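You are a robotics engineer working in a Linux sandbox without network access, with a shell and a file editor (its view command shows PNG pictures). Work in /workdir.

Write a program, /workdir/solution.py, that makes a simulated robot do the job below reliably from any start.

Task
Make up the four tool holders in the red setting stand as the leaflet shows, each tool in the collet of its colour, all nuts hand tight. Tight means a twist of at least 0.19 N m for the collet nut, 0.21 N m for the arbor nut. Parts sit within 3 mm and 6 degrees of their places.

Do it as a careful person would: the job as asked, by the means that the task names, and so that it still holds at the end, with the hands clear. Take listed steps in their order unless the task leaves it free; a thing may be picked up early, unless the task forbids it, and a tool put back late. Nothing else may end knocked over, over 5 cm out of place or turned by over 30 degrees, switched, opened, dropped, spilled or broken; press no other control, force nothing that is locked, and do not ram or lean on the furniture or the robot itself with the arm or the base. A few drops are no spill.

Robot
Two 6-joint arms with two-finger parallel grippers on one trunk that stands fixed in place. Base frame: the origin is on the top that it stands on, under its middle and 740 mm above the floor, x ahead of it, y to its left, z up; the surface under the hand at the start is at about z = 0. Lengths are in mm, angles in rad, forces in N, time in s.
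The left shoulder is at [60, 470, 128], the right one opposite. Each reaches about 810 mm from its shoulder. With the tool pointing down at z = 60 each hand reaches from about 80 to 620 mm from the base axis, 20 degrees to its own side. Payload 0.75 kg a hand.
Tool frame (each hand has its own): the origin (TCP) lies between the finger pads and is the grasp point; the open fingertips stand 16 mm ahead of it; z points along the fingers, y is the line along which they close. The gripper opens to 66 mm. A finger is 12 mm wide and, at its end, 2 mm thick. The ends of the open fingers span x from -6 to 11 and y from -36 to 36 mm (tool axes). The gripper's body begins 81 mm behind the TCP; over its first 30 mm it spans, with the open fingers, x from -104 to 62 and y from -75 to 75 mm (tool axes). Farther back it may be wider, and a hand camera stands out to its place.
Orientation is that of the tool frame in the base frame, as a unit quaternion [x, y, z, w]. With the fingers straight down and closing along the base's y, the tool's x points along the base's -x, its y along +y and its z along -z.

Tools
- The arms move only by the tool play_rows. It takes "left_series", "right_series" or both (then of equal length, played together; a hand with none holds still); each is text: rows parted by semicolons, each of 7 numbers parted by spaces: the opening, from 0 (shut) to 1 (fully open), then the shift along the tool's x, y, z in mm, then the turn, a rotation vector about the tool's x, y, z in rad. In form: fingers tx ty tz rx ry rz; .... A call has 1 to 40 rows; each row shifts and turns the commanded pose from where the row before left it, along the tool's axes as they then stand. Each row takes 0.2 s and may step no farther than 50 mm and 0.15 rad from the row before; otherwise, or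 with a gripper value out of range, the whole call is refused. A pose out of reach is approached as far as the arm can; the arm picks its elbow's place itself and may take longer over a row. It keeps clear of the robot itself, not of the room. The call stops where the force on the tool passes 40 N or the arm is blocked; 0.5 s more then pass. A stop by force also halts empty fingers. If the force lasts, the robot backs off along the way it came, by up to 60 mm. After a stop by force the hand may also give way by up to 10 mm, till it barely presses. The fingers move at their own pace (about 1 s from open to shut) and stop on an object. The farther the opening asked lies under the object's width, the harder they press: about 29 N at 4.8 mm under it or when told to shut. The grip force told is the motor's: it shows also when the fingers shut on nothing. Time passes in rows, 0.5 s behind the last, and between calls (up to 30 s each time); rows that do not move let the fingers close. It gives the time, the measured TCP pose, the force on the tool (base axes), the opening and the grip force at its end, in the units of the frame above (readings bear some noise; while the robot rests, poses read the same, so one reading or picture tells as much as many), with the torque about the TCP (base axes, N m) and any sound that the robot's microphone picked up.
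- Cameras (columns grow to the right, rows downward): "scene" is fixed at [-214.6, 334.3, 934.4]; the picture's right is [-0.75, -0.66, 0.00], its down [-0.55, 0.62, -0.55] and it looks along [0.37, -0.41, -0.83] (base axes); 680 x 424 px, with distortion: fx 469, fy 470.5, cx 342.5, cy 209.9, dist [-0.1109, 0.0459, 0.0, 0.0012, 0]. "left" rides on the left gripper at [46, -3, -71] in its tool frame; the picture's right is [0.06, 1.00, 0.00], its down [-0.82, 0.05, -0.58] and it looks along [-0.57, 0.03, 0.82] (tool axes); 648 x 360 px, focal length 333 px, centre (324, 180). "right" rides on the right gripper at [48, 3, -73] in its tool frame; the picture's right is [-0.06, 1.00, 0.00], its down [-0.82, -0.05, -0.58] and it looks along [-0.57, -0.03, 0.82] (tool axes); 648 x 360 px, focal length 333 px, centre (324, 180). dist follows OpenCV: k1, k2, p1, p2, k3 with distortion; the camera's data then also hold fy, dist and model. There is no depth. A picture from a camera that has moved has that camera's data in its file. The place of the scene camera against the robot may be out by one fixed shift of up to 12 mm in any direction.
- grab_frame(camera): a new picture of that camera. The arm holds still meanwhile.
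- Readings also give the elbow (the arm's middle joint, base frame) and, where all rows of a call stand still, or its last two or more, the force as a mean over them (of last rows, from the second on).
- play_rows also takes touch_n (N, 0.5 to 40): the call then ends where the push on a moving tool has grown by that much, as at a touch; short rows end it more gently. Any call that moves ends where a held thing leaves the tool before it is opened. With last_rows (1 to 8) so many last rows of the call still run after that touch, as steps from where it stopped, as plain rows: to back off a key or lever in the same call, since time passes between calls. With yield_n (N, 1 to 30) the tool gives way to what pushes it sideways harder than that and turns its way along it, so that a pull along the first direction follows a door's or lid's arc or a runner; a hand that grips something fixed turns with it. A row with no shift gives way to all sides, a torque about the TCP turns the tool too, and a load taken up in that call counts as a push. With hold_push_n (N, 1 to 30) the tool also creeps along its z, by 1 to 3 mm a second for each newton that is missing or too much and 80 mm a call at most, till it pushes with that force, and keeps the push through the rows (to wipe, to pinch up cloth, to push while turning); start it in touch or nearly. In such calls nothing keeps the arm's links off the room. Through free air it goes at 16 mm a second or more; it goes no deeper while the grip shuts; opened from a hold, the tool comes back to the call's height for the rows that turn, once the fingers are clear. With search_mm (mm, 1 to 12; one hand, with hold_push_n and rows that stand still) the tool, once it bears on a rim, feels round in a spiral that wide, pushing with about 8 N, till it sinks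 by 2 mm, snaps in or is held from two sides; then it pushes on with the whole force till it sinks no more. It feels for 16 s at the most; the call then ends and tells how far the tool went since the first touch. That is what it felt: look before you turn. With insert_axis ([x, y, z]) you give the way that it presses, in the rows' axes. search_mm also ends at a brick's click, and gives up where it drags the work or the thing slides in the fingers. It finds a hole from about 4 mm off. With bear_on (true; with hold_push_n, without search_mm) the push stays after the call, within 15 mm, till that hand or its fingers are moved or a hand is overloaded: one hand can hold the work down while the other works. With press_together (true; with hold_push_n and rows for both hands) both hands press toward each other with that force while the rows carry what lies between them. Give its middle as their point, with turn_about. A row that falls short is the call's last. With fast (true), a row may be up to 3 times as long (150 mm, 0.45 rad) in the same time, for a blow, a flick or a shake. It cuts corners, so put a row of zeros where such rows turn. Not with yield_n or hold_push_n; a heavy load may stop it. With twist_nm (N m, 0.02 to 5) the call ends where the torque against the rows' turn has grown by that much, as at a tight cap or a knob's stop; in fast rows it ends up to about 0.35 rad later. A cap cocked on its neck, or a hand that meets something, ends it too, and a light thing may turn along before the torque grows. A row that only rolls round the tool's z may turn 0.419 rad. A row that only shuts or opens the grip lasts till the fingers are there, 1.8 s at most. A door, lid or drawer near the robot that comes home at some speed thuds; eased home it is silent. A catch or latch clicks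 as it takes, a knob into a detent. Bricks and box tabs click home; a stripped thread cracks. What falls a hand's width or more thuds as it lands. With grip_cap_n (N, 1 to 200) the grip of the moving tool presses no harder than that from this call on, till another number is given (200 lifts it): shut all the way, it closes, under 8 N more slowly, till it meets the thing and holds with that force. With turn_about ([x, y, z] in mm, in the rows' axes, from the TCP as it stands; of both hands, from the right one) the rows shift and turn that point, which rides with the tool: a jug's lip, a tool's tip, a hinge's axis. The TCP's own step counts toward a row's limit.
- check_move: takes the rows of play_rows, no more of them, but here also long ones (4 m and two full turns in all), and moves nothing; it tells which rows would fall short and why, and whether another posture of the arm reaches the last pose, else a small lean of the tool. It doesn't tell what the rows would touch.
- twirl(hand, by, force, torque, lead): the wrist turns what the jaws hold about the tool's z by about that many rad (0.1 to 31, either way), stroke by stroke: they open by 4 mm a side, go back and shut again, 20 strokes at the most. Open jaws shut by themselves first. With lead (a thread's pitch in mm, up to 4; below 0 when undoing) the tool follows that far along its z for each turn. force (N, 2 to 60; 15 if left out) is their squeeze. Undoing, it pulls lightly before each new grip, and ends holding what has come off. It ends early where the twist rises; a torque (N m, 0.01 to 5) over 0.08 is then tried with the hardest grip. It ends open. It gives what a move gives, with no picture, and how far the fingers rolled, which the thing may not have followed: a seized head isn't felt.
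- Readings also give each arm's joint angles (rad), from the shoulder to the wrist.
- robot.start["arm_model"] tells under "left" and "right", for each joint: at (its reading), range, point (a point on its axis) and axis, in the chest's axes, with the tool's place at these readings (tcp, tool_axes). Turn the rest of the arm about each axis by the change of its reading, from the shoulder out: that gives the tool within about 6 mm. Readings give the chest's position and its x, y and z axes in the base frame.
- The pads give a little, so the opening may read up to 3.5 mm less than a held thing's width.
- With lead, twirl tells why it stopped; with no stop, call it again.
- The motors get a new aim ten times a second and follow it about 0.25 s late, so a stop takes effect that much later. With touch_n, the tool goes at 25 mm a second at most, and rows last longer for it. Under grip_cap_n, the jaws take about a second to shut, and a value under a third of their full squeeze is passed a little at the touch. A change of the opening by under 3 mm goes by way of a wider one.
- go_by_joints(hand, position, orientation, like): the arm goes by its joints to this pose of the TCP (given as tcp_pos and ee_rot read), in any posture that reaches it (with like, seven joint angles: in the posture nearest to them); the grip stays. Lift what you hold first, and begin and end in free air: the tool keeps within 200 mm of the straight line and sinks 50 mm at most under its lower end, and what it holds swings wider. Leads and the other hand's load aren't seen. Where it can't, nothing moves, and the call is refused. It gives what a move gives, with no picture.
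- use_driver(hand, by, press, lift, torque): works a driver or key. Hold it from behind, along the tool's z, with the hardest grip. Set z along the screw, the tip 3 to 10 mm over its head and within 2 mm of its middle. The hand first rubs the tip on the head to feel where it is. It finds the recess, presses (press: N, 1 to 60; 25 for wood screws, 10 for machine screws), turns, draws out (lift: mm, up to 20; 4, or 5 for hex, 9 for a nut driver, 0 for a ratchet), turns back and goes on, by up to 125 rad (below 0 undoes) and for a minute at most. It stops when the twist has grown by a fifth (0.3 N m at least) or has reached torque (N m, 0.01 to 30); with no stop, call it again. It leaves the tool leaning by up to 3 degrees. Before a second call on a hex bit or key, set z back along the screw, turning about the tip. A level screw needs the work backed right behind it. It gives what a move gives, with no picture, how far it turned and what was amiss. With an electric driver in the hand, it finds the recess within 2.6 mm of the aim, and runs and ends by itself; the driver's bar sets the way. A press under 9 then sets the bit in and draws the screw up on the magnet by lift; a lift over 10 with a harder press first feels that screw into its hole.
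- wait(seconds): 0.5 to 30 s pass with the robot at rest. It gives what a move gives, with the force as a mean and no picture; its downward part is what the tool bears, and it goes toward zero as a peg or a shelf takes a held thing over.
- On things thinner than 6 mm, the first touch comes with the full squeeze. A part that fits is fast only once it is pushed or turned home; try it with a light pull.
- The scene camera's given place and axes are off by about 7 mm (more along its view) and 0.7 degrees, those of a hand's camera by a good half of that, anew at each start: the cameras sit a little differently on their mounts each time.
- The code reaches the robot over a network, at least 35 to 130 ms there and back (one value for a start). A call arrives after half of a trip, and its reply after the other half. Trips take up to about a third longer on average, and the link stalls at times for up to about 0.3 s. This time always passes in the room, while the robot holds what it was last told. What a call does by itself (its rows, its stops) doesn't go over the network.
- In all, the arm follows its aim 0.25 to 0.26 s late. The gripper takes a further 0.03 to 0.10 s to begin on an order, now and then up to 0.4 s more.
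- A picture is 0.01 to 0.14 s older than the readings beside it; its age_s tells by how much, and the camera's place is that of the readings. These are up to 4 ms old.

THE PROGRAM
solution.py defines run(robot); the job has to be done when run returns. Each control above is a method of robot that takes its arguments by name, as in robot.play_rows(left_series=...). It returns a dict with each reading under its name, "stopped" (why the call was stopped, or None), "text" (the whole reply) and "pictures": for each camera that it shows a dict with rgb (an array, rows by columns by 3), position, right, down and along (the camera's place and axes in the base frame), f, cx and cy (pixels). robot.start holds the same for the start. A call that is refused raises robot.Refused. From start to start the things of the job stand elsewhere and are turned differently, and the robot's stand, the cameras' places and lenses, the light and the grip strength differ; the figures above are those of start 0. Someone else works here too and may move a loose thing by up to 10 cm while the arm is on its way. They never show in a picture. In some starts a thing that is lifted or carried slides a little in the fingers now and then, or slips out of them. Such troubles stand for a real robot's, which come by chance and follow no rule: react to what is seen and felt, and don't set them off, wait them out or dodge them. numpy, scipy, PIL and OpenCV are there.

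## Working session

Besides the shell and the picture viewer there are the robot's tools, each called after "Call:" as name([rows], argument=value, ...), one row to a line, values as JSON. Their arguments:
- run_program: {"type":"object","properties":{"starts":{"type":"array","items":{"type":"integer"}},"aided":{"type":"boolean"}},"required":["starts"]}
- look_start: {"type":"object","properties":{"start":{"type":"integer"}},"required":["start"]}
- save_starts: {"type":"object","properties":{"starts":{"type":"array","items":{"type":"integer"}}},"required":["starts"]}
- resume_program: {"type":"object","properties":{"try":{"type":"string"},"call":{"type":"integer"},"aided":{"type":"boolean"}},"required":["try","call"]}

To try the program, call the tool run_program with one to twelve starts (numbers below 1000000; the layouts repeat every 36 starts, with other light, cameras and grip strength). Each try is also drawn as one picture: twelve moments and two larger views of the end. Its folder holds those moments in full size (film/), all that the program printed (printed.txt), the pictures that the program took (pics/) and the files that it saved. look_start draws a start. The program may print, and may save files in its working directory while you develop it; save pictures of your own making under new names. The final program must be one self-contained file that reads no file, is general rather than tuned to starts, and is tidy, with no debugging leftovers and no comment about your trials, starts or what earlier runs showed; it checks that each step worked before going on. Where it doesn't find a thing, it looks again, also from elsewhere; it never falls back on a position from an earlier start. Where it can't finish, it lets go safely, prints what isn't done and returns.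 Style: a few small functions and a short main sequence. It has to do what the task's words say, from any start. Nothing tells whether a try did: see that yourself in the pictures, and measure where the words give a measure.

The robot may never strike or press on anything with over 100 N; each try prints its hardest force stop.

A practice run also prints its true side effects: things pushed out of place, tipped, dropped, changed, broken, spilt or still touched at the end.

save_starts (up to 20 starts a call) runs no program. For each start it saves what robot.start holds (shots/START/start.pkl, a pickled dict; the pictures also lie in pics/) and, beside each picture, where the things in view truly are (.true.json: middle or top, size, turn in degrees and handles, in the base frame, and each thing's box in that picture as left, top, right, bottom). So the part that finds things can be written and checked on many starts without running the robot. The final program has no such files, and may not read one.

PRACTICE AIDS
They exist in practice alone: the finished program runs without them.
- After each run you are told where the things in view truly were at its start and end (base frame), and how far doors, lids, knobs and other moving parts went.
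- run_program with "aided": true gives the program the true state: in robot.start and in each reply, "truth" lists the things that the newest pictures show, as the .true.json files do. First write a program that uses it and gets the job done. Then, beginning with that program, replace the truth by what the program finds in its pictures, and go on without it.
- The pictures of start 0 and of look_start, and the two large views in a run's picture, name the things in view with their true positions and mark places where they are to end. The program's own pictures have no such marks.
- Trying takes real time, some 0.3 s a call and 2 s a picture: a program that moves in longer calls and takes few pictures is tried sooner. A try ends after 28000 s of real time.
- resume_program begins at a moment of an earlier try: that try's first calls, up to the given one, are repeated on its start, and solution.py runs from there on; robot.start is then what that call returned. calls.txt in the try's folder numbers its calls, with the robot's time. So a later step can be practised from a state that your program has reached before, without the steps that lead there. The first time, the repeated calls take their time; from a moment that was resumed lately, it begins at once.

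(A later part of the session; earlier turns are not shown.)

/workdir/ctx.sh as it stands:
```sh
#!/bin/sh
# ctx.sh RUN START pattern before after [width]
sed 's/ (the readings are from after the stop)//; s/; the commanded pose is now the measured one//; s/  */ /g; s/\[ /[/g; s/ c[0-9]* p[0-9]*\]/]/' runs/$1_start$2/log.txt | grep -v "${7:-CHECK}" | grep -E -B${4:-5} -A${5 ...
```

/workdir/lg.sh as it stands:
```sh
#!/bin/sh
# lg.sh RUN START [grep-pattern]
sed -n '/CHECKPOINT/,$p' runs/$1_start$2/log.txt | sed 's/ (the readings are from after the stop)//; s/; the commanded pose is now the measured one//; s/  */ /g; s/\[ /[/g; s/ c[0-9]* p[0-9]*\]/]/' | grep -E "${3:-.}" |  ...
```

Call:
run_program(starts=[109,110,111,112,113,114,115,116,117,118], aided=true)

```text
start 109: the program ran to its end; ended at 1593 s after 1572 calls; force stops 0; side effects: none; picture: runs/037_start109/film.png
truly, at the start (base frame, mm): collet chuck middle [354.0, 326.0, 22.0], turned 114.0 degrees; yellow collet middle [165.0, -159.0, 17.0], turned -92.0 degrees; drill middle [435.0, -464.0, 56.0], turned -90.0 degrees; collet chuck middle [216.0, 7.0, 22.0], turned -85.0 degrees; blue collet middle [511.0, -454.0, 17.0], turned 13.0 degrees; reamer middle [435.0, -320.0, 58.0], turned -90.0 degrees; collet chuck middle [403.0, 3.0, 20.0], turned 42.0 degrees; green collet middle [392.0, -564.0, 17.0], turned -131.0 degrees; end mill middle [435.0, -392.0, 50.0], turned -90.0 degrees; brush arbor middle [77.0, 214.0, 22.0], turned 165.0 degrees; spacer sleeve middle [232.0, -292.0, 32.0], turned -90.0 degrees; deburring brush middle [242.0, -355.0, 31.0], turned 163.0 degrees; brush washer middle [232.0, -435.0, 29.0], turned -90.0 degrees; collet nut middle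 [369.0, -310.0, 35.0], turned 139.0 degrees; collet nut middle [315.0, -392.0, 35.0], turned -90.0 degrees; collet nut middle [294.0, -484.0, 35.0], turned 151.0 degrees
truly, at the end (base frame, mm): collet chuck middle [295.0, -28.0, 77.0], turned 89.0 degrees; yellow collet middle [295.0, 58.0, 135.0], turned -104.0 degrees; drill middle [295.0, 58.0, 166.0], turned -22.0 degrees; collet chuck middle [295.0, 58.0, 77.0], turned 89.0 degrees; blue collet middle [295.0, -28.0, 135.0], turned 107.0 degrees; reamer middle [295.0, -28.0, 168.0], turned -47.0 degrees; collet chuck middle [295.0, -113.0, 77.0], turned 89.0 degrees; green collet middle [295.0, -113.0, 135.0], turned -58.0 degrees; end mill middle [295.0, -113.0, 160.0], turned -56.0 degrees; brush arbor middle [295.0, -197.0, 91.0], turned 89.0 degrees; deburring brush middle [295.0, -197.0, 141.0], turned 177.0 degrees; brush washer middle [295.0, -197.0, 152.0], turned -107.0 degrees; collet nut middle [295.0, -113.0, 142.0], turned -68.0 degrees; collet nut middle [295.0, 58.0, 142.0], turned 94.0 degrees; collet nut middle [295.0, -28.0, 142.0], turned 11.0 degrees; arbor nut middle [295.0, -197.0, 164.0], turned 126.0 degrees
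Starting over: the left arm was stopped on its way
Starting over: the left hand was stopped
Starting over: the yellow collet was not where it had been
All four holders are made up.

start 110: the program ran to its end; ended at 1488 s after 1546 calls; force stops 0; side effects: none; picture: runs/037_start110/film.png
truly, at the start (base frame, mm): collet chuck middle [500.0, 309.0, 22.0], turned 32.0 degrees; yellow collet middle [408.0, 54.0, 17.0], turned 147.0 degrees; drill middle [453.0, -317.0, 56.0], turned -90.0 degrees; collet chuck middle [184.0, 298.0, 22.0], turned 112.0 degrees; blue collet middle [156.0, -295.0, 17.0], turned 151.0 degrees; reamer middle [453.0, -173.0, 58.0], turned -90.0 degrees; collet chuck middle [171.0, 90.0, 22.0], turned 73.0 degrees; green collet middle [442.0, -17.0, 17.0], turned -168.0 degrees; end mill middle [453.0, -245.0, 50.0], turned -90.0 degrees; brush arbor middle [375.0, 237.0, 22.0], turned -54.0 degrees; spacer sleeve middle [389.0, -206.0, 32.0], turned 102.0 degrees; deburring brush middle [250.0, -215.0, 31.0], turned -90.0 degrees; brush washer middle [250.0, -288.0, 29.0], turned -90.0 degrees; collet nut middle [333.0, -173.0, 35.0], turned -90.0 degrees; collet nut middle [326.0, -255.0, 35.0], turned -77.0 degrees; collet nut middle [333.0, -317.0, 35.0], turned -90.0 degrees
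truly, at the end (base frame, mm): collet chuck middle [295.0, 122.0, 77.0], turned -91.0 degrees; yellow collet middle [295.0, 207.0, 135.0], turned 149.0 degrees; drill middle [295.0, 207.0, 166.0], turned -169.0 degrees; collet chuck middle [295.0, 208.0, 77.0], turned 89.0 degrees; blue collet middle [295.0, 122.0, 135.0], turned -63.0 degrees; reamer middle [295.0, 122.0, 168.0], turned 57.0 degrees; collet chuck middle [295.0, 37.0, 77.0], turned -91.0 degrees; green collet middle [295.0, 37.0, 135.0], turned 122.0 degrees; end mill middle [295.0, 37.0, 160.0], turned -57.0 degrees; brush arbor middle [295.0, -48.0, 91.0], turned -91.0 degrees; spacer sleeve middle [295.0, -48.0, 126.0], turned 122.0 degrees; deburring brush middle [295.0, -47.0, 141.0], turned -87.0 degrees; brush washer middle [295.0, -47.0, 152.0], turned -80.0 degrees; collet nut middle [295.0, 208.0, 142.0], turned 73.0 degrees; collet nut middle [295.0, 122.0, 142.0], turned 69.0 degrees; collet nut middle [295.0, 37.0, 142.0], turned 94.0 degrees
Starting over: the green collet was not where it had been
All four holders are made up.

start 111: the program ran to its end; ended at 1588 s after 1575 calls; force stops 0; side effects: none; picture: runs/037_start111/film.png
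truly, at the start (base frame, mm): collet chuck middle [423.0, 271.0, 22.0], turned -147.0 degrees; yellow collet middle [371.0, -28.0, 17.0], turned 0.0 degrees; drill middle [443.0, -275.0, 56.0], turned -91.0 degrees; collet chuck middle [312.0, 593.0, 23.0], turned 34.0 degrees; blue collet middle [598.0, -165.0, 17.0], turned -53.0 degrees; reamer middle [446.0, -131.0, 58.0], turned -91.0 degrees; collet chuck middle [441.0, 147.0, 22.0], turned 132.0 degrees; green collet middle [476.0, -368.0, 17.0], turned -62.0 degrees; end mill middle [444.0, -203.0, 50.0], turned -91.0 degrees; brush arbor middle [194.0, 233.0, 22.0], turned -72.0 degrees; spacer sleeve middle [222.0, -112.0, 32.0], turned -7.0 degrees; deburring brush middle [242.0, -169.0, 31.0], turned -91.0 degrees; brush washer middle [241.0, -242.0, 29.0], turned -91.0 degrees; collet nut middle [326.0, -129.0, 35.0], turned -91.0 degrees; collet nut middle [324.0, -201.0, 35.0], turned -91.0 degrees; collet nut middle [300.0, -280.0, 35.0], turned 28.0 degrees
truly, at the end (base frame, mm): collet chuck middle [295.0, 257.0, 77.0], turned -91.0 degrees; yellow collet middle [295.0, 257.0, 135.0], turned 94.0 degrees; drill middle [295.0, 257.0, 166.0], turned -176.0 degrees; collet chuck middle [295.0, 87.0, 77.0], turned -91.0 degrees; blue collet middle [295.0, 173.0, 135.0], turned -91.0 degrees; reamer middle [295.0, 173.0, 168.0], turned 46.0 degrees; collet chuck middle [295.0, 173.0, 77.0], turned -91.0 degrees; green collet middle [295.0, 88.0, 135.0], turned -28.0 degrees; end mill middle [295.0, 88.0, 160.0], turned 51.0 degrees; brush arbor middle [295.0, 2.0, 91.0], turned 89.0 degrees; spacer sleeve middle [295.0, 2.0, 126.0], turned -46.0 degrees; deburring brush middle [295.0, 2.0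, 141.0], turned -94.0 degrees; brush washer middle [295.0, 2.0, 152.0], turned -87.0 degrees; collet nut middle [295.0, 87.0, 142.0], turned 82.0 degrees; collet nut middle [295.0, 173.0, 142.0], turned 82.0 degrees; collet nut middle [295.0, 257.0, 142.0], turned -128.0 degrees
Starting over: the collet nut was not where it had been
All four holders are made up.

start 112: the program ran to its end; ended at 1952 s after 1868 calls; force stops 0; side effects: none; picture: runs/037_start112/film.png
truly, at the start (base frame, mm): collet chuck middle [259.0, 296.0, 22.0], turned -13.0 degrees; yellow collet middle [182.0, 103.0, 17.0], turned -64.0 degrees; drill middle [423.0, -308.0, 56.0], turned -89.0 degrees; collet chuck middle [439.0, 484.0, 22.0], turned -177.0 degrees; blue collet middle [462.0, 116.0, 17.0], turned 176.0 degrees; reamer middle [419.0, -164.0, 58.0], turned -89.0 degrees; collet chuck middle [174.0, 207.0, 22.0], turned -16.0 degrees; green collet middle [303.0, -473.0, 17.0], turned -47.0 degrees; end mill middle [421.0, -236.0, 50.0], turned -89.0 degrees; brush arbor middle [240.0, 391.0, 22.0], turned 79.0 degrees; deburring brush middle [217.0, -210.0, 31.0], turned -89.0 degrees; brush washer middle [219.0, -283.0, 29.0], turned -89.0 degrees; collet nut middle [299.0, -166.0, 35.0], turned -89.0 degrees; collet nut middle [301.0, -238.0, 35.0], turned -89.0 degrees; collet nut middle [316.0, -304.0, 35.0], turned -45.0 degrees; arbor nut middle [220.0, -342.0, 31.0], turned -89.0 degrees
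truly, at the end (base frame, mm): collet chuck middle [295.0, 208.0, 77.0], turned 90.0 degrees; yellow collet middle [295.0, 207.0, 135.0], turned 8.0 degrees; drill middle [295.0, 207.0, 166.0], turned -174.0 degrees; collet chuck middle [295.0, 123.0, 77.0], turned -90.0 degrees; blue collet middle [296.0, 123.0, 135.0], turned 180.0 degrees; reamer middle [302.0, 86.0, 17.0], turned 96.0 degrees; collet chuck middle [295.0, 38.0, 77.0], turned 91.0 degrees; green collet middle [295.0, 38.0, 135.0], turned 108.0 degrees; end mill middle [421.0, -236.0, 50.0], turned -89.0 degrees; brush arbor middle [295.0, -47.0, 91.0], turned -90.0 degrees; deburring brush middle [217.0, -210.0, 31.0], turned -89.0 degrees; brush washer middle [219.0, -283.0, 29.0], turned -89.0 degrees; collet nut middle [299.0, -166.0, 35.0], turned -89.0 degrees; collet nut middle [301.0, -238.0, 35.0], turned -89.0 degrees; collet nut middle [316.0, -304.0, 35.0], turned -45.0 degrees; arbor nut middle [220.0, -342.0, 31.0], turned -89.0 degrees
Starting over: the chuck cannot be given as it is held
Putting down: there is no place for the chuck
Putting down: the left arm was stopped on its way
Starting over: the green collet has slipped out
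Starting over: the right arm was stopped on its way
Starting over: there is no way to take the reamer
Starting over: there is no way to take the reamer
Starting over: there is no way to take the reamer
Starting over: there is no way to take the reamer
Starting over: there is no way to take the reamer
Starting over: there is no way to take the reamer
Starting over: there is no way to take the reamer
Starting over: there is no way to take the reamer
Starting over: there is no way to take the reamer
Starting over: there is no way to take the reamer
Starting over: there is no way to take the reamer
Starting over: there is no way to take the reamer
Starting over: there is no way to take the reamer
Starting over: there is no way to take the reamer
Starting over: there is no way to take the reamer
Starting over: there is no way to take the reamer
Starting over: there is no way to take the reamer
Starting over: there is no way to take the reamer
Starting over: there is no way to take the reamer
Starting over: there is no way to take the reamer
Starting over: there is no way to take the reamer
Starting over: there is no way to take the reamer
Starting over: there is no way to take the reamer
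Starting over: there is no way to take the reamer
Starting over: there is no way to take the reamer
Starting over: the reamer was not where it had been
Starting over: there is no way to take the reamer
Starting over: there is no way to take the reamer
Starting over: there is no way to take the reamer
Not done: reamer at T5, end mill at T6, collet nut at T4, collet nut at T5, collet nut at T6, spacer at T7, brush at T7, washer at T7, arbor nut at T7

start 113: the program ran to its end; ended at 1517 s after 1644 calls; force stops 0; side effects: none; picture: runs/037_start113/film.png
truly, at the start (base frame, mm): collet chuck middle [349.0, 171.0, 22.0], turned 24.0 degrees; yellow collet middle [333.0, -395.0, 17.0], turned -1.0 degrees; drill middle [403.0, -317.0, 56.0], turned -90.0 degrees; collet chuck middle [325.0, 308.0, 22.0], turned 170.0 degrees; blue collet middle [467.0, -250.0, 17.0], turned -124.0 degrees; reamer middle [403.0, -173.0, 58.0], turned -90.0 degrees; collet chuck middle [405.0, 357.0, 23.0], turned -81.0 degrees; green collet middle [366.0, 31.0, 17.0], turned 7.0 degrees; end mill middle [403.0, -245.0, 50.0], turned -90.0 degrees; brush arbor middle [391.0, 437.0, 22.0], turned -90.0 degrees; spacer sleeve middle [200.0, -145.0, 32.0], turned -90.0 degrees; deburring brush middle [200.0, -215.0, 31.0], turned -90.0 degrees; brush washer middle [200.0, -288.0, 29.0], turned -90.0 degrees; collet nut middle [254.0, -149.0, 35.0], turned 86.0 degrees; collet nut middle [283.0, -245.0, 35.0], turned -90.0 degrees; collet nut middle [283.0, -317.0, 35.0], turned -90.0 degrees
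truly, at the end (base frame, mm): collet chuck middle [245.0, 37.0, 77.0], turned 89.0 degrees; yellow collet middle [245.0, 207.0, 135.0], turned -32.0 degrees; drill middle [245.0, 207.0, 166.0], turned 177.0 degrees; collet chuck middle [245.0, 208.0, 77.0], turned -91.0 degrees; blue collet middle [245.0, 123.0, 135.0], turned 80.0 degrees; reamer middle [245.0, 123.0, 168.0], turned 42.0 degrees; collet chuck middle [245.0, 123.0, 77.0], turned -91.0 degrees; green collet middle [245.0, 37.0, 135.0], turned -8.0 degrees; end mill middle [245.0, 38.0, 160.0], turned -55.0 degrees; brush arbor middle [245.0, -47.0, 91.0], turned 89.0 degrees; spacer sleeve middle [245.0, -47.0, 126.0], turned 148.0 degrees; deburring brush middle [245.0, -47.0, 141.0], turned -63.0 degrees; brush washer middle [245.0, -47.0, 152.0], turned -71.0 degrees; collet nut middle [245.0, 37.0, 142.0], turned 30.0 degrees; collet nut middle [245.0, 208.0, 142.0], turned 10.0 degrees; collet nut middle [245.0, 123.0, 142.0], turned 90.0 degrees
Starting over: the right arm cannot reach
Putting down: the right arm was stopped on its way
All four holders are made up.

start 114: the program ran to its end; ended at 1670 s after 1585 calls; force stops 0; side effects: none; picture: runs/037_start114/film.png
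truly, at the start (base frame, mm): collet chuck middle [309.0, 292.0, 23.0], turned -106.0 degrees; yellow collet middle [348.0, -6.0, 17.0], turned 19.0 degrees; drill middle [432.0, -350.0, 56.0], turned -92.0 degrees; collet chuck middle [429.0, 341.0, 22.0], turned -173.0 degrees; blue collet middle [212.0, -454.0, 17.0], turned 126.0 degrees; reamer middle [436.0, -206.0, 58.0], turned -92.0 degrees; collet chuck middle [139.0, 225.0, 22.0], turned 136.0 degrees; green collet middle [526.0, -210.0, 17.0], turned -41.0 degrees; end mill middle [434.0, -278.0, 50.0], turned -92.0 degrees; brush arbor middle [328.0, 208.0, 22.0], turned -39.0 degrees; spacer sleeve middle [234.0, -172.0, 32.0], turned -92.0 degrees; deburring brush middle [232.0, -242.0, 31.0], turned -92.0 degrees; brush washer middle [230.0, -315.0, 29.0], turned -92.0 degrees; collet nut middle [321.0, -186.0, 35.0], turned 92.0 degrees; collet nut middle [314.0, -274.0, 35.0], turned -92.0 degrees; collet nut middle [381.0, -332.0, 35.0], turned 109.0 degrees
truly, at the end (base frame, mm): collet chuck middle [245.0, 207.0, 77.0], turned 89.0 degrees; yellow collet middle [245.0, 207.0, 135.0], turned -12.0 degrees; drill middle [245.0, 207.0, 166.0], turned -175.0 degrees; collet chuck middle [245.0, 123.0, 77.0], turned 89.0 degrees; blue collet middle [245.0, 123.0, 135.0], turned 161.0 degrees; reamer middle [245.0, 123.0, 168.0], turned -154.0 degrees; collet chuck middle [245.0, 38.0, 77.0], turned 89.0 degrees; end mill middle [246.0, 38.0, 160.0], turned -56.0 degrees; brush arbor middle [245.0, -47.0, 91.0], turned -91.0 degrees; spacer sleeve middle [245.0, -47.0, 126.0], turned -69.0 degrees; deburring brush middle [245.0, -47.0, 141.0], turned -79.0 degrees; brush washer middle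 [245.0, -47.0, 152.0], turned -72.0 degrees; collet nut middle [245.0, 38.0, 142.0], turned -106.0 degrees; collet nut middle [245.0, 123.0, 142.0], turned -174.0 degrees; collet nut middle [245.0, 207.0, 142.0], turned 70.0 degrees; arbor nut middle [245.0, -47.0, 164.0], turned 100.0 degrees
Starting over: the blue collet has slipped out
Starting over: the blue collet cannot be given as it is held
Putting down: there is no place for the blue collet
All four holders are made up.

start 115: the program ran to its end; ended at 1630 s after 1558 calls; force stops 0; side effects: none; picture: runs/037_start115/film.png
truly, at the start (base frame, mm): collet chuck middle [308.0, 296.0, 23.0], turned -140.0 degrees; yellow collet middle [520.0, -260.0, 17.0], turned 64.0 degrees; drill middle [403.0, -317.0, 56.0], turned -90.0 degrees; collet chuck middle [126.0, 188.0, 22.0], turned 23.0 degrees; blue collet middle [246.0, -483.0, 17.0], turned 79.0 degrees; reamer middle [403.0, -173.0, 58.0], turned -90.0 degrees; collet chuck middle [295.0, 441.0, 58.0], turned -153.0 degrees; green collet middle [133.0, -176.0, 17.0], turned 73.0 degrees; end mill middle [403.0, -245.0, 50.0], turned -90.0 degrees; brush arbor middle [331.0, 163.0, 22.0], turned -10.0 degrees; spacer sleeve middle [200.0, -145.0, 32.0], turned -90.0 degrees; deburring brush middle [200.0, -215.0, 31.0], turned -90.0 degrees; brush washer middle [200.0, -288.0, 29.0], turned -90.0 degrees; collet nut middle [283.0, -173.0, 35.0], turned -90.0 degrees; collet nut middle [283.0, -245.0, 35.0], turned -90.0 degrees; collet nut middle [254.0, -305.0, 35.0], turned -177.0 degrees
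truly, at the end (base frame, mm): collet chuck middle [245.0, 207.0, 77.0], turned 89.0 degrees; yellow collet middle [245.0, 207.0, 135.0], turned -9.0 degrees; drill middle [245.0, 207.0, 166.0], turned 178.0 degrees; collet chuck middle [245.0, 123.0, 77.0], turned 89.0 degrees; blue collet middle [245.0, 122.0, 135.0], turned -28.0 degrees; reamer middle [245.0, 122.0, 168.0], turned 180.0 degrees; collet chuck middle [245.0, 37.0, 77.0], turned -91.0 degrees; end mill middle [245.0, 37.0, 160.0], turned -47.0 degrees; brush arbor middle [245.0, -47.0, 91.0], turned -91.0 degrees; spacer sleeve middle [245.0, -48.0, 126.0], turned 44.0 degrees; deburring brush middle [245.0, -47.0, 141.0], turned -85.0 degrees; brush washer middle [245.0, -47.0, 152.0], turned -75.0 degrees; collet nut middle [245.0, 37.0, 142.0], turned 100.0 degrees; collet nut middle [245.0, 207.0, 142.0], turned 90.0 degrees; collet nut middle [245.0, 123.0, 142.0], turned 30.0 degrees; arbor nut middle [245.0, -47.0, 164.0], turned 56.0 degrees
Starting over: the collet nut was not where it had been
All four holders are made up.

start 116: the program ran to its end; ended at 1618 s after 1652 calls; force stops 0; side effects: none; picture: runs/037_start116/film.png
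truly, at the start (base frame, mm): collet chuck middle [420.0, 26.0, 22.0], turned -172.0 degrees; yellow collet middle [529.0, -499.0, 17.0], turned 9.0 degrees; drill middle [443.0, -453.0, 56.0], turned -86.0 degrees; collet chuck middle [223.0, 14.0, 24.0], turned 8.0 degrees; blue collet middle [455.0, -562.0, 17.0], turned -23.0 degrees; reamer middle [434.0, -309.0, 58.0], turned -86.0 degrees; collet chuck middle [372.0, -58.0, 22.0], turned 28.0 degrees; green collet middle [179.0, -74.0, 17.0], turned -4.0 degrees; end mill middle [439.0, -381.0, 50.0], turned -86.0 degrees; brush arbor middle [233.0, 379.0, 22.0], turned -95.0 degrees; deburring brush middle [234.0, -365.0, 31.0], turned -86.0 degrees; brush washer middle [239.0, -438.0, 29.0], turned -86.0 degrees; collet nut middle [314.0, -317.0, 35.0], turned -86.0 degrees; collet nut middle [342.0, -378.0, 35.0], turned 29.0 degrees; collet nut middle [332.0, -484.0, 35.0], turned 10.0 degrees; arbor nut middle [243.0, -496.0, 31.0], turned -86.0 degrees
truly, at the end (base frame, mm): collet chuck middle [295.0, 58.0, 77.0], turned -91.0 degrees; yellow collet middle [295.0, 58.0, 135.0], turned 69.0 degrees; drill middle [295.0, 58.0, 166.0], turned -18.0 degrees; collet chuck middle [295.0, -113.0, 77.0], turned 89.0 degrees; blue collet middle [295.0, -27.0, 135.0], turned 46.0 degrees; reamer middle [295.0, -27.0, 168.0], turned -48.0 degrees; collet chuck middle [295.0, -27.0, 77.0], turned 89.0 degrees; green collet middle [295.0, -113.0, 135.0], turned -56.0 degrees; end mill middle [295.0, -112.0, 160.0], turned -51.0 degrees; brush arbor middle [295.0, -198.0, 91.0], turned -91.0 degrees; deburring brush middle [295.0, -198.0, 141.0], turned -81.0 degrees; brush washer middle [295.0, -198.0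, 152.0], turned -5.0 degrees; collet nut middle [295.0, -113.0, 142.0], turned -65.0 degrees; collet nut middle [295.0, -27.0, 142.0], turned -80.0 degrees; collet nut middle [295.0, 58.0, 142.0], turned -145.0 degrees; arbor nut middle [295.0, -198.0, 164.0], turned 128.0 degrees
All four holders are made up.

start 117: the program ran to its end; ended at 1649 s after 1647 calls; force stops 1, the hardest at 43 N; side effects: none; picture: runs/037_start117/film.png
truly, at the start (base frame, mm): collet chuck middle [384.0, 229.0, 22.0], turned -100.0 degrees; yellow collet middle [422.0, 55.0, 17.0], turned 177.0 degrees; drill middle [413.0, -292.0, 56.0], turned -87.0 degrees; collet chuck middle [445.0, 205.0, 23.0], turned -66.0 degrees; blue collet middle [496.0, -177.0, 17.0], turned -154.0 degrees; reamer middle [406.0, -148.0, 58.0], turned -87.0 degrees; collet chuck middle [271.0, 404.0, 22.0], turned -111.0 degrees; green collet middle [379.0, 153.0, 18.0], turned 16.0 degrees; end mill middle [410.0, -220.0, 50.0], turned -87.0 degrees; brush arbor middle [504.0, 511.0, 22.0], turned 76.0 degrees; spacer sleeve middle [202.0, -130.0, 32.0], turned -87.0 degrees; deburring brush middle [206.0, -200.0, 31.0], turned -87.0 degrees; brush washer middle [209.0, -273.0, 29.0], turned -87.0 degrees; collet nut middle [287.0, -154.0, 35.0], turned -87.0 degrees; collet nut middle [290.0, -226.0, 35.0], turned -87.0 degrees; collet nut middle [341.0, -304.0, 35.0], turned -134.0 degrees
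truly, at the end (base frame, mm): collet chuck middle [295.0, 257.0, 77.0], turned -91.0 degrees; yellow collet middle [295.0, 257.0, 135.0], turned -178.0 degrees; drill middle [295.0, 257.0, 166.0], turned 156.0 degrees; collet chuck middle [295.0, 172.0, 77.0], turned -91.0 degrees; blue collet middle [295.0, 171.0, 135.0], turned 118.0 degrees; reamer middle [295.0, 172.0, 168.0], turned 167.0 degrees; collet chuck middle [295.0, 87.0, 77.0], turned -91.0 degrees; green collet middle [295.0, 87.0, 135.0], turned -81.0 degrees; end mill middle [295.0, 87.0, 160.0], turned 125.0 degrees; brush arbor middle [295.0, 3.0, 91.0], turned 89.0 degrees; spacer sleeve middle [295.0, 3.0, 126.0], turned -96.0 degrees; deburring brush middle [295.0, 3.0, 141.0], turned -129.0 degrees; brush washer middle [295.0, 3.0, 152.0], turned -119.0 degrees; collet nut middle [295.0, 87.0, 142.0], turned 115.0 degrees; collet nut middle [295.0, 172.0, 142.0], turned 117.0 degrees; collet nut middle [295.0, 257.0, 142.0], turned 96.0 degrees
Starting over: the arbor was not where it had been
Starting over: the left arm was stopped on its way
Starting over: the left hand was stopped
Starting over: the right hand was stopped
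All four holders are made up.

start 118: the program ran to its end; ended at 1638 s after 1682 calls; force stops 0; side effects: none; picture: runs/037_start118/film.png
truly, at the start (base frame, mm): collet chuck middle [410.0, 52.0, 22.0], turned -110.0 degrees; yellow collet middle [607.0, -352.0, 17.0], turned -169.0 degrees; drill middle [413.0, -370.0, 56.0], turned -69.0 degrees; collet chuck middle [418.0, 218.0, 22.0], turned -111.0 degrees; blue collet middle [125.0, -26.0, 17.0], turned 29.0 degrees; reamer middle [361.0, -236.0, 58.0], turned -69.0 degrees; collet chuck middle [167.0, 5.0, 22.0], turned 117.0 degrees; green collet middle [444.0, -36.0, 17.0], turned 148.0 degrees; end mill middle [387.0, -303.0, 50.0], turned -69.0 degrees; brush arbor middle [179.0, 221.0, 22.0], turned 89.0 degrees; spacer sleeve middle [162.0, -285.0, 32.0], turned -69.0 degrees; deburring brush middle [187.0, -350.0, 31.0], turned -69.0 degrees; brush washer middle [202.0, -415.0, 29.0], turned -125.0 degrees; collet nut middle [317.0, -276.0, 35.0], turned -9.0 degrees; collet nut middle [275.0, -347.0, 35.0], turned -69.0 degrees; collet nut middle [302.0, -414.0, 35.0], turned -69.0 degrees
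truly, at the end (base frame, mm): collet chuck middle [295.0, -13.0, 77.0], turned 89.0 degrees; yellow collet middle [295.0, 157.0, 135.0], turned 148.0 degrees; drill middle [295.0, 156.0, 166.0], turned 122.0 degrees; collet chuck middle [295.0, 72.0, 77.0], turned -91.0 degrees; blue collet middle [295.0, 73.0, 135.0], turned 24.0 degrees; reamer middle [295.0, 73.0, 168.0], turned -37.0 degrees; collet chuck middle [295.0, 157.0, 77.0], turned 89.0 degrees; end mill middle [295.0, -13.0, 160.0], turned -52.0 degrees; brush arbor middle [295.0, -98.0, 91.0], turned -91.0 degrees; spacer sleeve middle [295.0, -97.0, 126.0], turned -71.0 degrees; deburring brush middle [295.0, -97.0, 141.0], turned -57.0 degrees; brush washer middle [295.0, -98.0, 152.0], turned -92.0 degrees; collet nut middle [295.0, 157.0, 142.0], turned 179.0 degrees; collet nut middle [295.0, -13.0, 142.0], turned -138.0 degrees; collet nut middle [295.0, 72.0, 142.0], turned 148.0 degrees; arbor nut middle [295.0, -98.0, 164.0], turned 143.0 degrees
Starting over: the chuck cannot be given as it is held
Starting over: the right arm was stopped on its way
All four holders are made up.
```

```bash
cd /workdir; python summ.py 037 2>&1 | cut -c1-150; for s in 109 110 111 112 113 114 115 116 117 118; do echo "== $s" $(./lg.sh 037 $s "peck|not in" 120 | sed 's/\[[0-9.]*\] //' | tr '\n' '|'); done; ./ctx.sh 037 112 "PLAN reamer" 0 60 170 | grep -v "settle\|merit" | head -60
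```

```text
037_start109 done 17 1593.0 c1572 p166  cpu 184 rss 398 BAD ['TRUE arbor nut [235.0, -495.0, 87.0] yaw -89.0 tilt 0'] {'left the tool': 2, 'the left a
037_start110 done 17 1488.1 c1546 p159  cpu 147 rss 397   {'SEARCH': 1, 'the green collet was not where it had been ': 1} tw [0.46, 0.46, 0.46, 0.35]
037_start111 done 17 1587.7 c1575 p153  cpu 136 rss 399   {'SEARCH': 1, 'the collet nut was not where it had been ': 1, 'felt in': 1} tw [0.4, 0.48, 0
037_start112 done 8 1951.9 c1868 p276  cpu 390 rss 412   {'the chuck cannot be given as it is held ': 1, 'in recover there is no place for the chuck':
037_start113 done 17 1517.2 c1644 p148  cpu 136 rss 406   {'felt in': 1, 'the right arm cannot reach ': 1, 'left the tool': 1, 'in recover the right a
037_start114 done 17 1670.0 c1585 p160  cpu 181 rss 393   {'the blue collet has slipped out ': 1, 'left the tool': 1, 'SEARCH': 2, 'the blue collet ca
037_start115 done 17 1629.4 c1558 p156  cpu 177 rss 408 BAD ['TRUE arbor nut [199.0, -347.0, 88.0] yaw -90.0 tilt 0'] {'SEARCH': 2, 'the collet nut wa
037_start116 done 17 1617.6 c1652 p148  cpu 151 rss 389   {} tw [0.46, 0.42, 0.51, 0.5, 0.43]
037_start117 done 17 1649.0 c1647 p175  cpu 186 rss 402 BAD ['TRUE brush arbor [293.0, 4.0, 98.0] yaw 83.0 tilt 4'] {'SEARCH': 5, 'the arbor was not w
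037_start118 done 17 1638.0 c1682 p162  cpu 183 rss 400   {'the chuck cannot be given as it is held ': 1, 'felt in': 1, 'left the tool': 1, 'the right
== 109 peck 0 0 [-0.69 0.23 24.23]|peck 0 0 [-1.3 0.19 24.08]|peck 0 0 [-1.25 0.18 25.13]|
== 110 peck 0 0 [0.81 -0.09 24.99]|peck 0 0 [-0.56 0.15 24.09]|peck 0 0 [0.74 -0.4 26.59]|
== 111 peck 0 0 [0.18 1.95 25.51]|peck 0 0 [0.58 0.47 26.31]|peck 0 0 [-0.04 0.16 22.61]|peck 0 0 [0.05 -0.17 21.66]|
== 112 peck 0 0 [-0.91 -0.86 26.4 ]|peck 0 0 [2. 1.16 33.4 ]|peck 1.7 0 [4.93 3.03 31.91]|peck -1.7 0 [1.05 0.84 32.33]|peck 0 1.5 [0.1 2.22 28.44]|peck 0 -1.5 [0.89 -2.43 25.92]|
== 113 peck 0 0 [0.5 1.59 30.41]|peck 1.7 0 [0.55 -0.58 28.59]|peck -1.7 0 [0.69 1.59 30. ]|peck 0 1.5 [0.8 1.03 31.08]|peck 0 -1.5 [-0.29 -0.16 24.47]|peck 0 0 [-0.07 0.29 25.52]|peck 0 0 [-0.09 0.19 25.29]|
== 114 peck 0 0 [-0.96 0.39 26.33]|peck 0 0 [-1.21 1.2 23.02]|peck 0 0 [-0.54 -0.04 22.89]|not in [-0.4 0.77 5.16]|
== 115 peck 0 0 [-0.38 0. 23.26]|peck 0 0 [3.21 1.36 32.29]|peck 1.7 0 [0.58 -0.71 32.57]|peck -1.7 0 [-0.63 2.28 25.29]|peck 0 0 [1.12 0.09 29.77]|peck 1.7 0 [-0.32 2.64 32.77]|peck -1.7 0 [0.37 -1.06 25.59]|
== 116 peck 0 0 [-1.8 -0.01 26.68]|peck 0 0 [0.72 -0.52 23.98]|peck 0 0 [-0.29 -0.51 24.24]|
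== 117 peck 0 0 [-0.85 0.53 26.23]|peck 0 0 [-1.41 -0.7 25.56]|peck 0 0 [-0.72 0.41 22.95]|peck 0 0 [1.26 2.87 30.68]|peck 1.7 0 [-0.8 -0.8 24.58]|
== 118 peck 0 0 [-1.14 2.35 34.28]|peck 1.7 0 [-3.54 1.21 34.54]|peck -1.7 0 [1.07 2.81 32.1 ]|peck 0 1.5 [0.91 0.3 25.56]|peck 0 0 [0.96 -0.31 26.67]|peck 0 0 [0.4 0.16 25.62]|
[773.2] PLAN reamer cost 3.5 take 1.4 from [420.5 -165.49 57.69] to [296.94 121.09 118. ] [0. 0. 1.]
[777.3] look reamer pic [98, 99] match 0.18 [-0.76 0.74 -0.7 ] at [419.74 -164.75 6.99] [0. -0. 1.]
[784.9] gripped reamer right h 76 tilt -36 gap 8.5
[786.8] slide 0
[786.8] load reamer pic 100 share 0.73 gap 8.5 [-0.03 0. -0.03 0.48 -0.05 0.5 ]
[786.8] believed [418.58 -166.9 109.28] tilt 0.6
[786.8] TRUE reamer [417.0, -165.0, 111.0] yaw -89.0 tilt 1 [61.0, 161.0]
[793.1] CALL play_rows [] stopped stopped in row 24 (right hand): the held thing left the tool | heard: thud F[0.0, 0.8, 0.0] T[0.02, -0.02, 0.02] gap 0.1
[793.1] TROUBLE the right arm was stopped on its way 
[798.1] SEARCH reamer
[807.1] follow up reamer 0.31 [317.11 77.45 16.19]
[814.1] found reamer 0.35 [314.48 75.76 17.7 ] [-0.98 -0.19 0.02]
[819.1] look reamer pic [104] match 0.43 [0.52 -1.41 -0.09] at [363.78 85.2 15.72] [-0.98 -0.22 0.04]
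[825.6] look reamer pic [105] match 0.39 [0.03 0.71 -1.58] at [363.76 86.2 17.27] [-0.97 -0.22 -0.02]
[825.6] TRUE reamer [313.0, 77.0, 17.0] yaw 102.0 tilt 90 [11.0, 23.0]
[825.6] SHOVE reamer left cost 22.8 [-49.76 4.89 0. ] tool [383.5 83.88 29.59] [-0.39 0. -0.92]
[841.0] TRUE reamer [298.0, 82.0, 17.0] yaw 119.0 tilt 90 [11.0, 23.0]
[849.9] found reamer 0.30 [301.88 78.26 15.85] [-0.84 -0.53 -0.05]
[856.8] look reamer pic [108] match 0.38 [-1.78 2.49 -0.28] at [344.13 104.28 18.34] [-0.88 -0.47 -0.06]
[856.8] TRUE reamer [298.0, 82.0, 17.0] yaw 119.0 tilt 90 [11.0, 23.0]
[856.8] TROUBLE there is no way to take the reamer 
[863.6] look reamer pic [109] match 0.29 [-2.26 2.71 0.03] at [341.4 107.85 18.41] [-0.87 -0.49 -0.06]
[863.6] TRUE reamer [298.0, 82.0, 17.0] yaw 119.0 tilt 90 [11.0, 23.0]
[863.6] TROUBLE there is no way to take the reamer 
[871.0] look reamer pic [110] match 0.31 [0.62 1.57 0.05] at [340.51 111.95 18.34] [-0.84 -0.54 -0.05]
[879.0] look reamer pic [111] match 0.35 [1.17 -3.46 0.07] at [344.12 104.29 17.98] [-0.89 -0.45 -0.05]
[879.0] TRUE reamer [298.0, 82.0, 17.0] yaw 119.0 tilt 90 [11.0, 23.0]
[879.0] TROUBLE there is no way to take the reamer 
[884.2] SEARCH reamer
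[888.2] follow up reamer 0.37 [302.54 84.44 15.75]
[893.0] found reamer 0.31 [298.95 85.81 20.75] [0.85 0.47 0.23]
[898.6] look reamer pic [115] match 0.00 [0.02 -0.22 0.11] at [255.99 62.68 9.56] [0.86 0.46 0.23]
[902.5] look reamer pic [116] match 0.37 [3.71 -2.72 -0.73] at [260.79 58.69 7.72] [0.84 0.49 0.25]
[909.8] look reamer pic [117] match 0.30 [-0.21 -2.15 0.17] at [258.41 61.15 7.2 ] [0.88 0.4 0.26]
[912.5] look reamer pic [118] match 0.16 [3.75 1.39 -0.58] at [263.58 61.97 6.85] [0.86 0.45 0.25]
[912.5] TRUE reamer [298.0, 82.0, 17.0] yaw 119.0 tilt 90 [11.0, 23.0]
[912.5] TROUBLE there is no way to take the reamer 
[917.6] SEARCH reamer
[920.8] follow up reamer 0.32 [307.26 82.25 30.62]
[927.8] found reamer 0.38 [301.42 81.24 16.6 ] [-0.89 -0.44 -0.14]
[934.7] look reamer pic [122] match 0.40 [1.76 1.34 -0.5 ] at [346.33 106.92 22.89] [-0.86 -0.49 -0.14]
[941.9] look reamer pic [123] match 0.40 [-2.55 -1.04 0.15] at [344.91 104.3 21. ] [-0.89 -0.45 -0.09]
[941.9] TRUE reamer [298.0, 82.0, 17.0] yaw 119.0 tilt 90 [11.0, 23.0]
[941.9] TROUBLE there is no way to take the reamer 
[947.0] SEARCH reamer
[949.5] follow up reamer 0.29 [301.2 87.39 17.71]
[955.8] found reamer 0.35 [305.27 83.51 17.11] [0.88 0.46 0.15]
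[961.9] look reamer pic [127] match 0.35 [-1.25 -0.79 -0.21] at [260.27 59.41 10.35] [0.87 0.47 0.13]
[961.9] TRUE reamer [298.0, 82.0, 17.0] yaw 119.0 tilt 90 [11.0, 23.0]
[961.9] TROUBLE there is no way to take the reamer 
[966.9] SEARCH reamer
--
[1779.3] PLAN reamer cost 34.7 take 23.5 from [265.52 63.94 16.5 ] to [296.94 121.09 118. ] [0. 0. 1.]
[1785.3] look reamer pic [257, 258] match 0.40 [-0. -0.48 0.17] at [307.5 90.55 14.89] [-0.84 -0.54 0.04]
[1791.0] gripped reamer left h 62 tilt 60 gap 8.5
[1792.9] slide 0
[1792.9] load reamer pic 259 share 0.80 gap 8.5 [0.16 0.01 -0.29 -0.77 0.01 0.71]
[1792.9] believed [266.94 64.84 69.18] tilt 88.7
[1792.9] TRUE reamer [264.0, 66.0, 71.0] yaw 126.0 tilt 91 [64.0, 77.0]
[1802.1] slide 0
```

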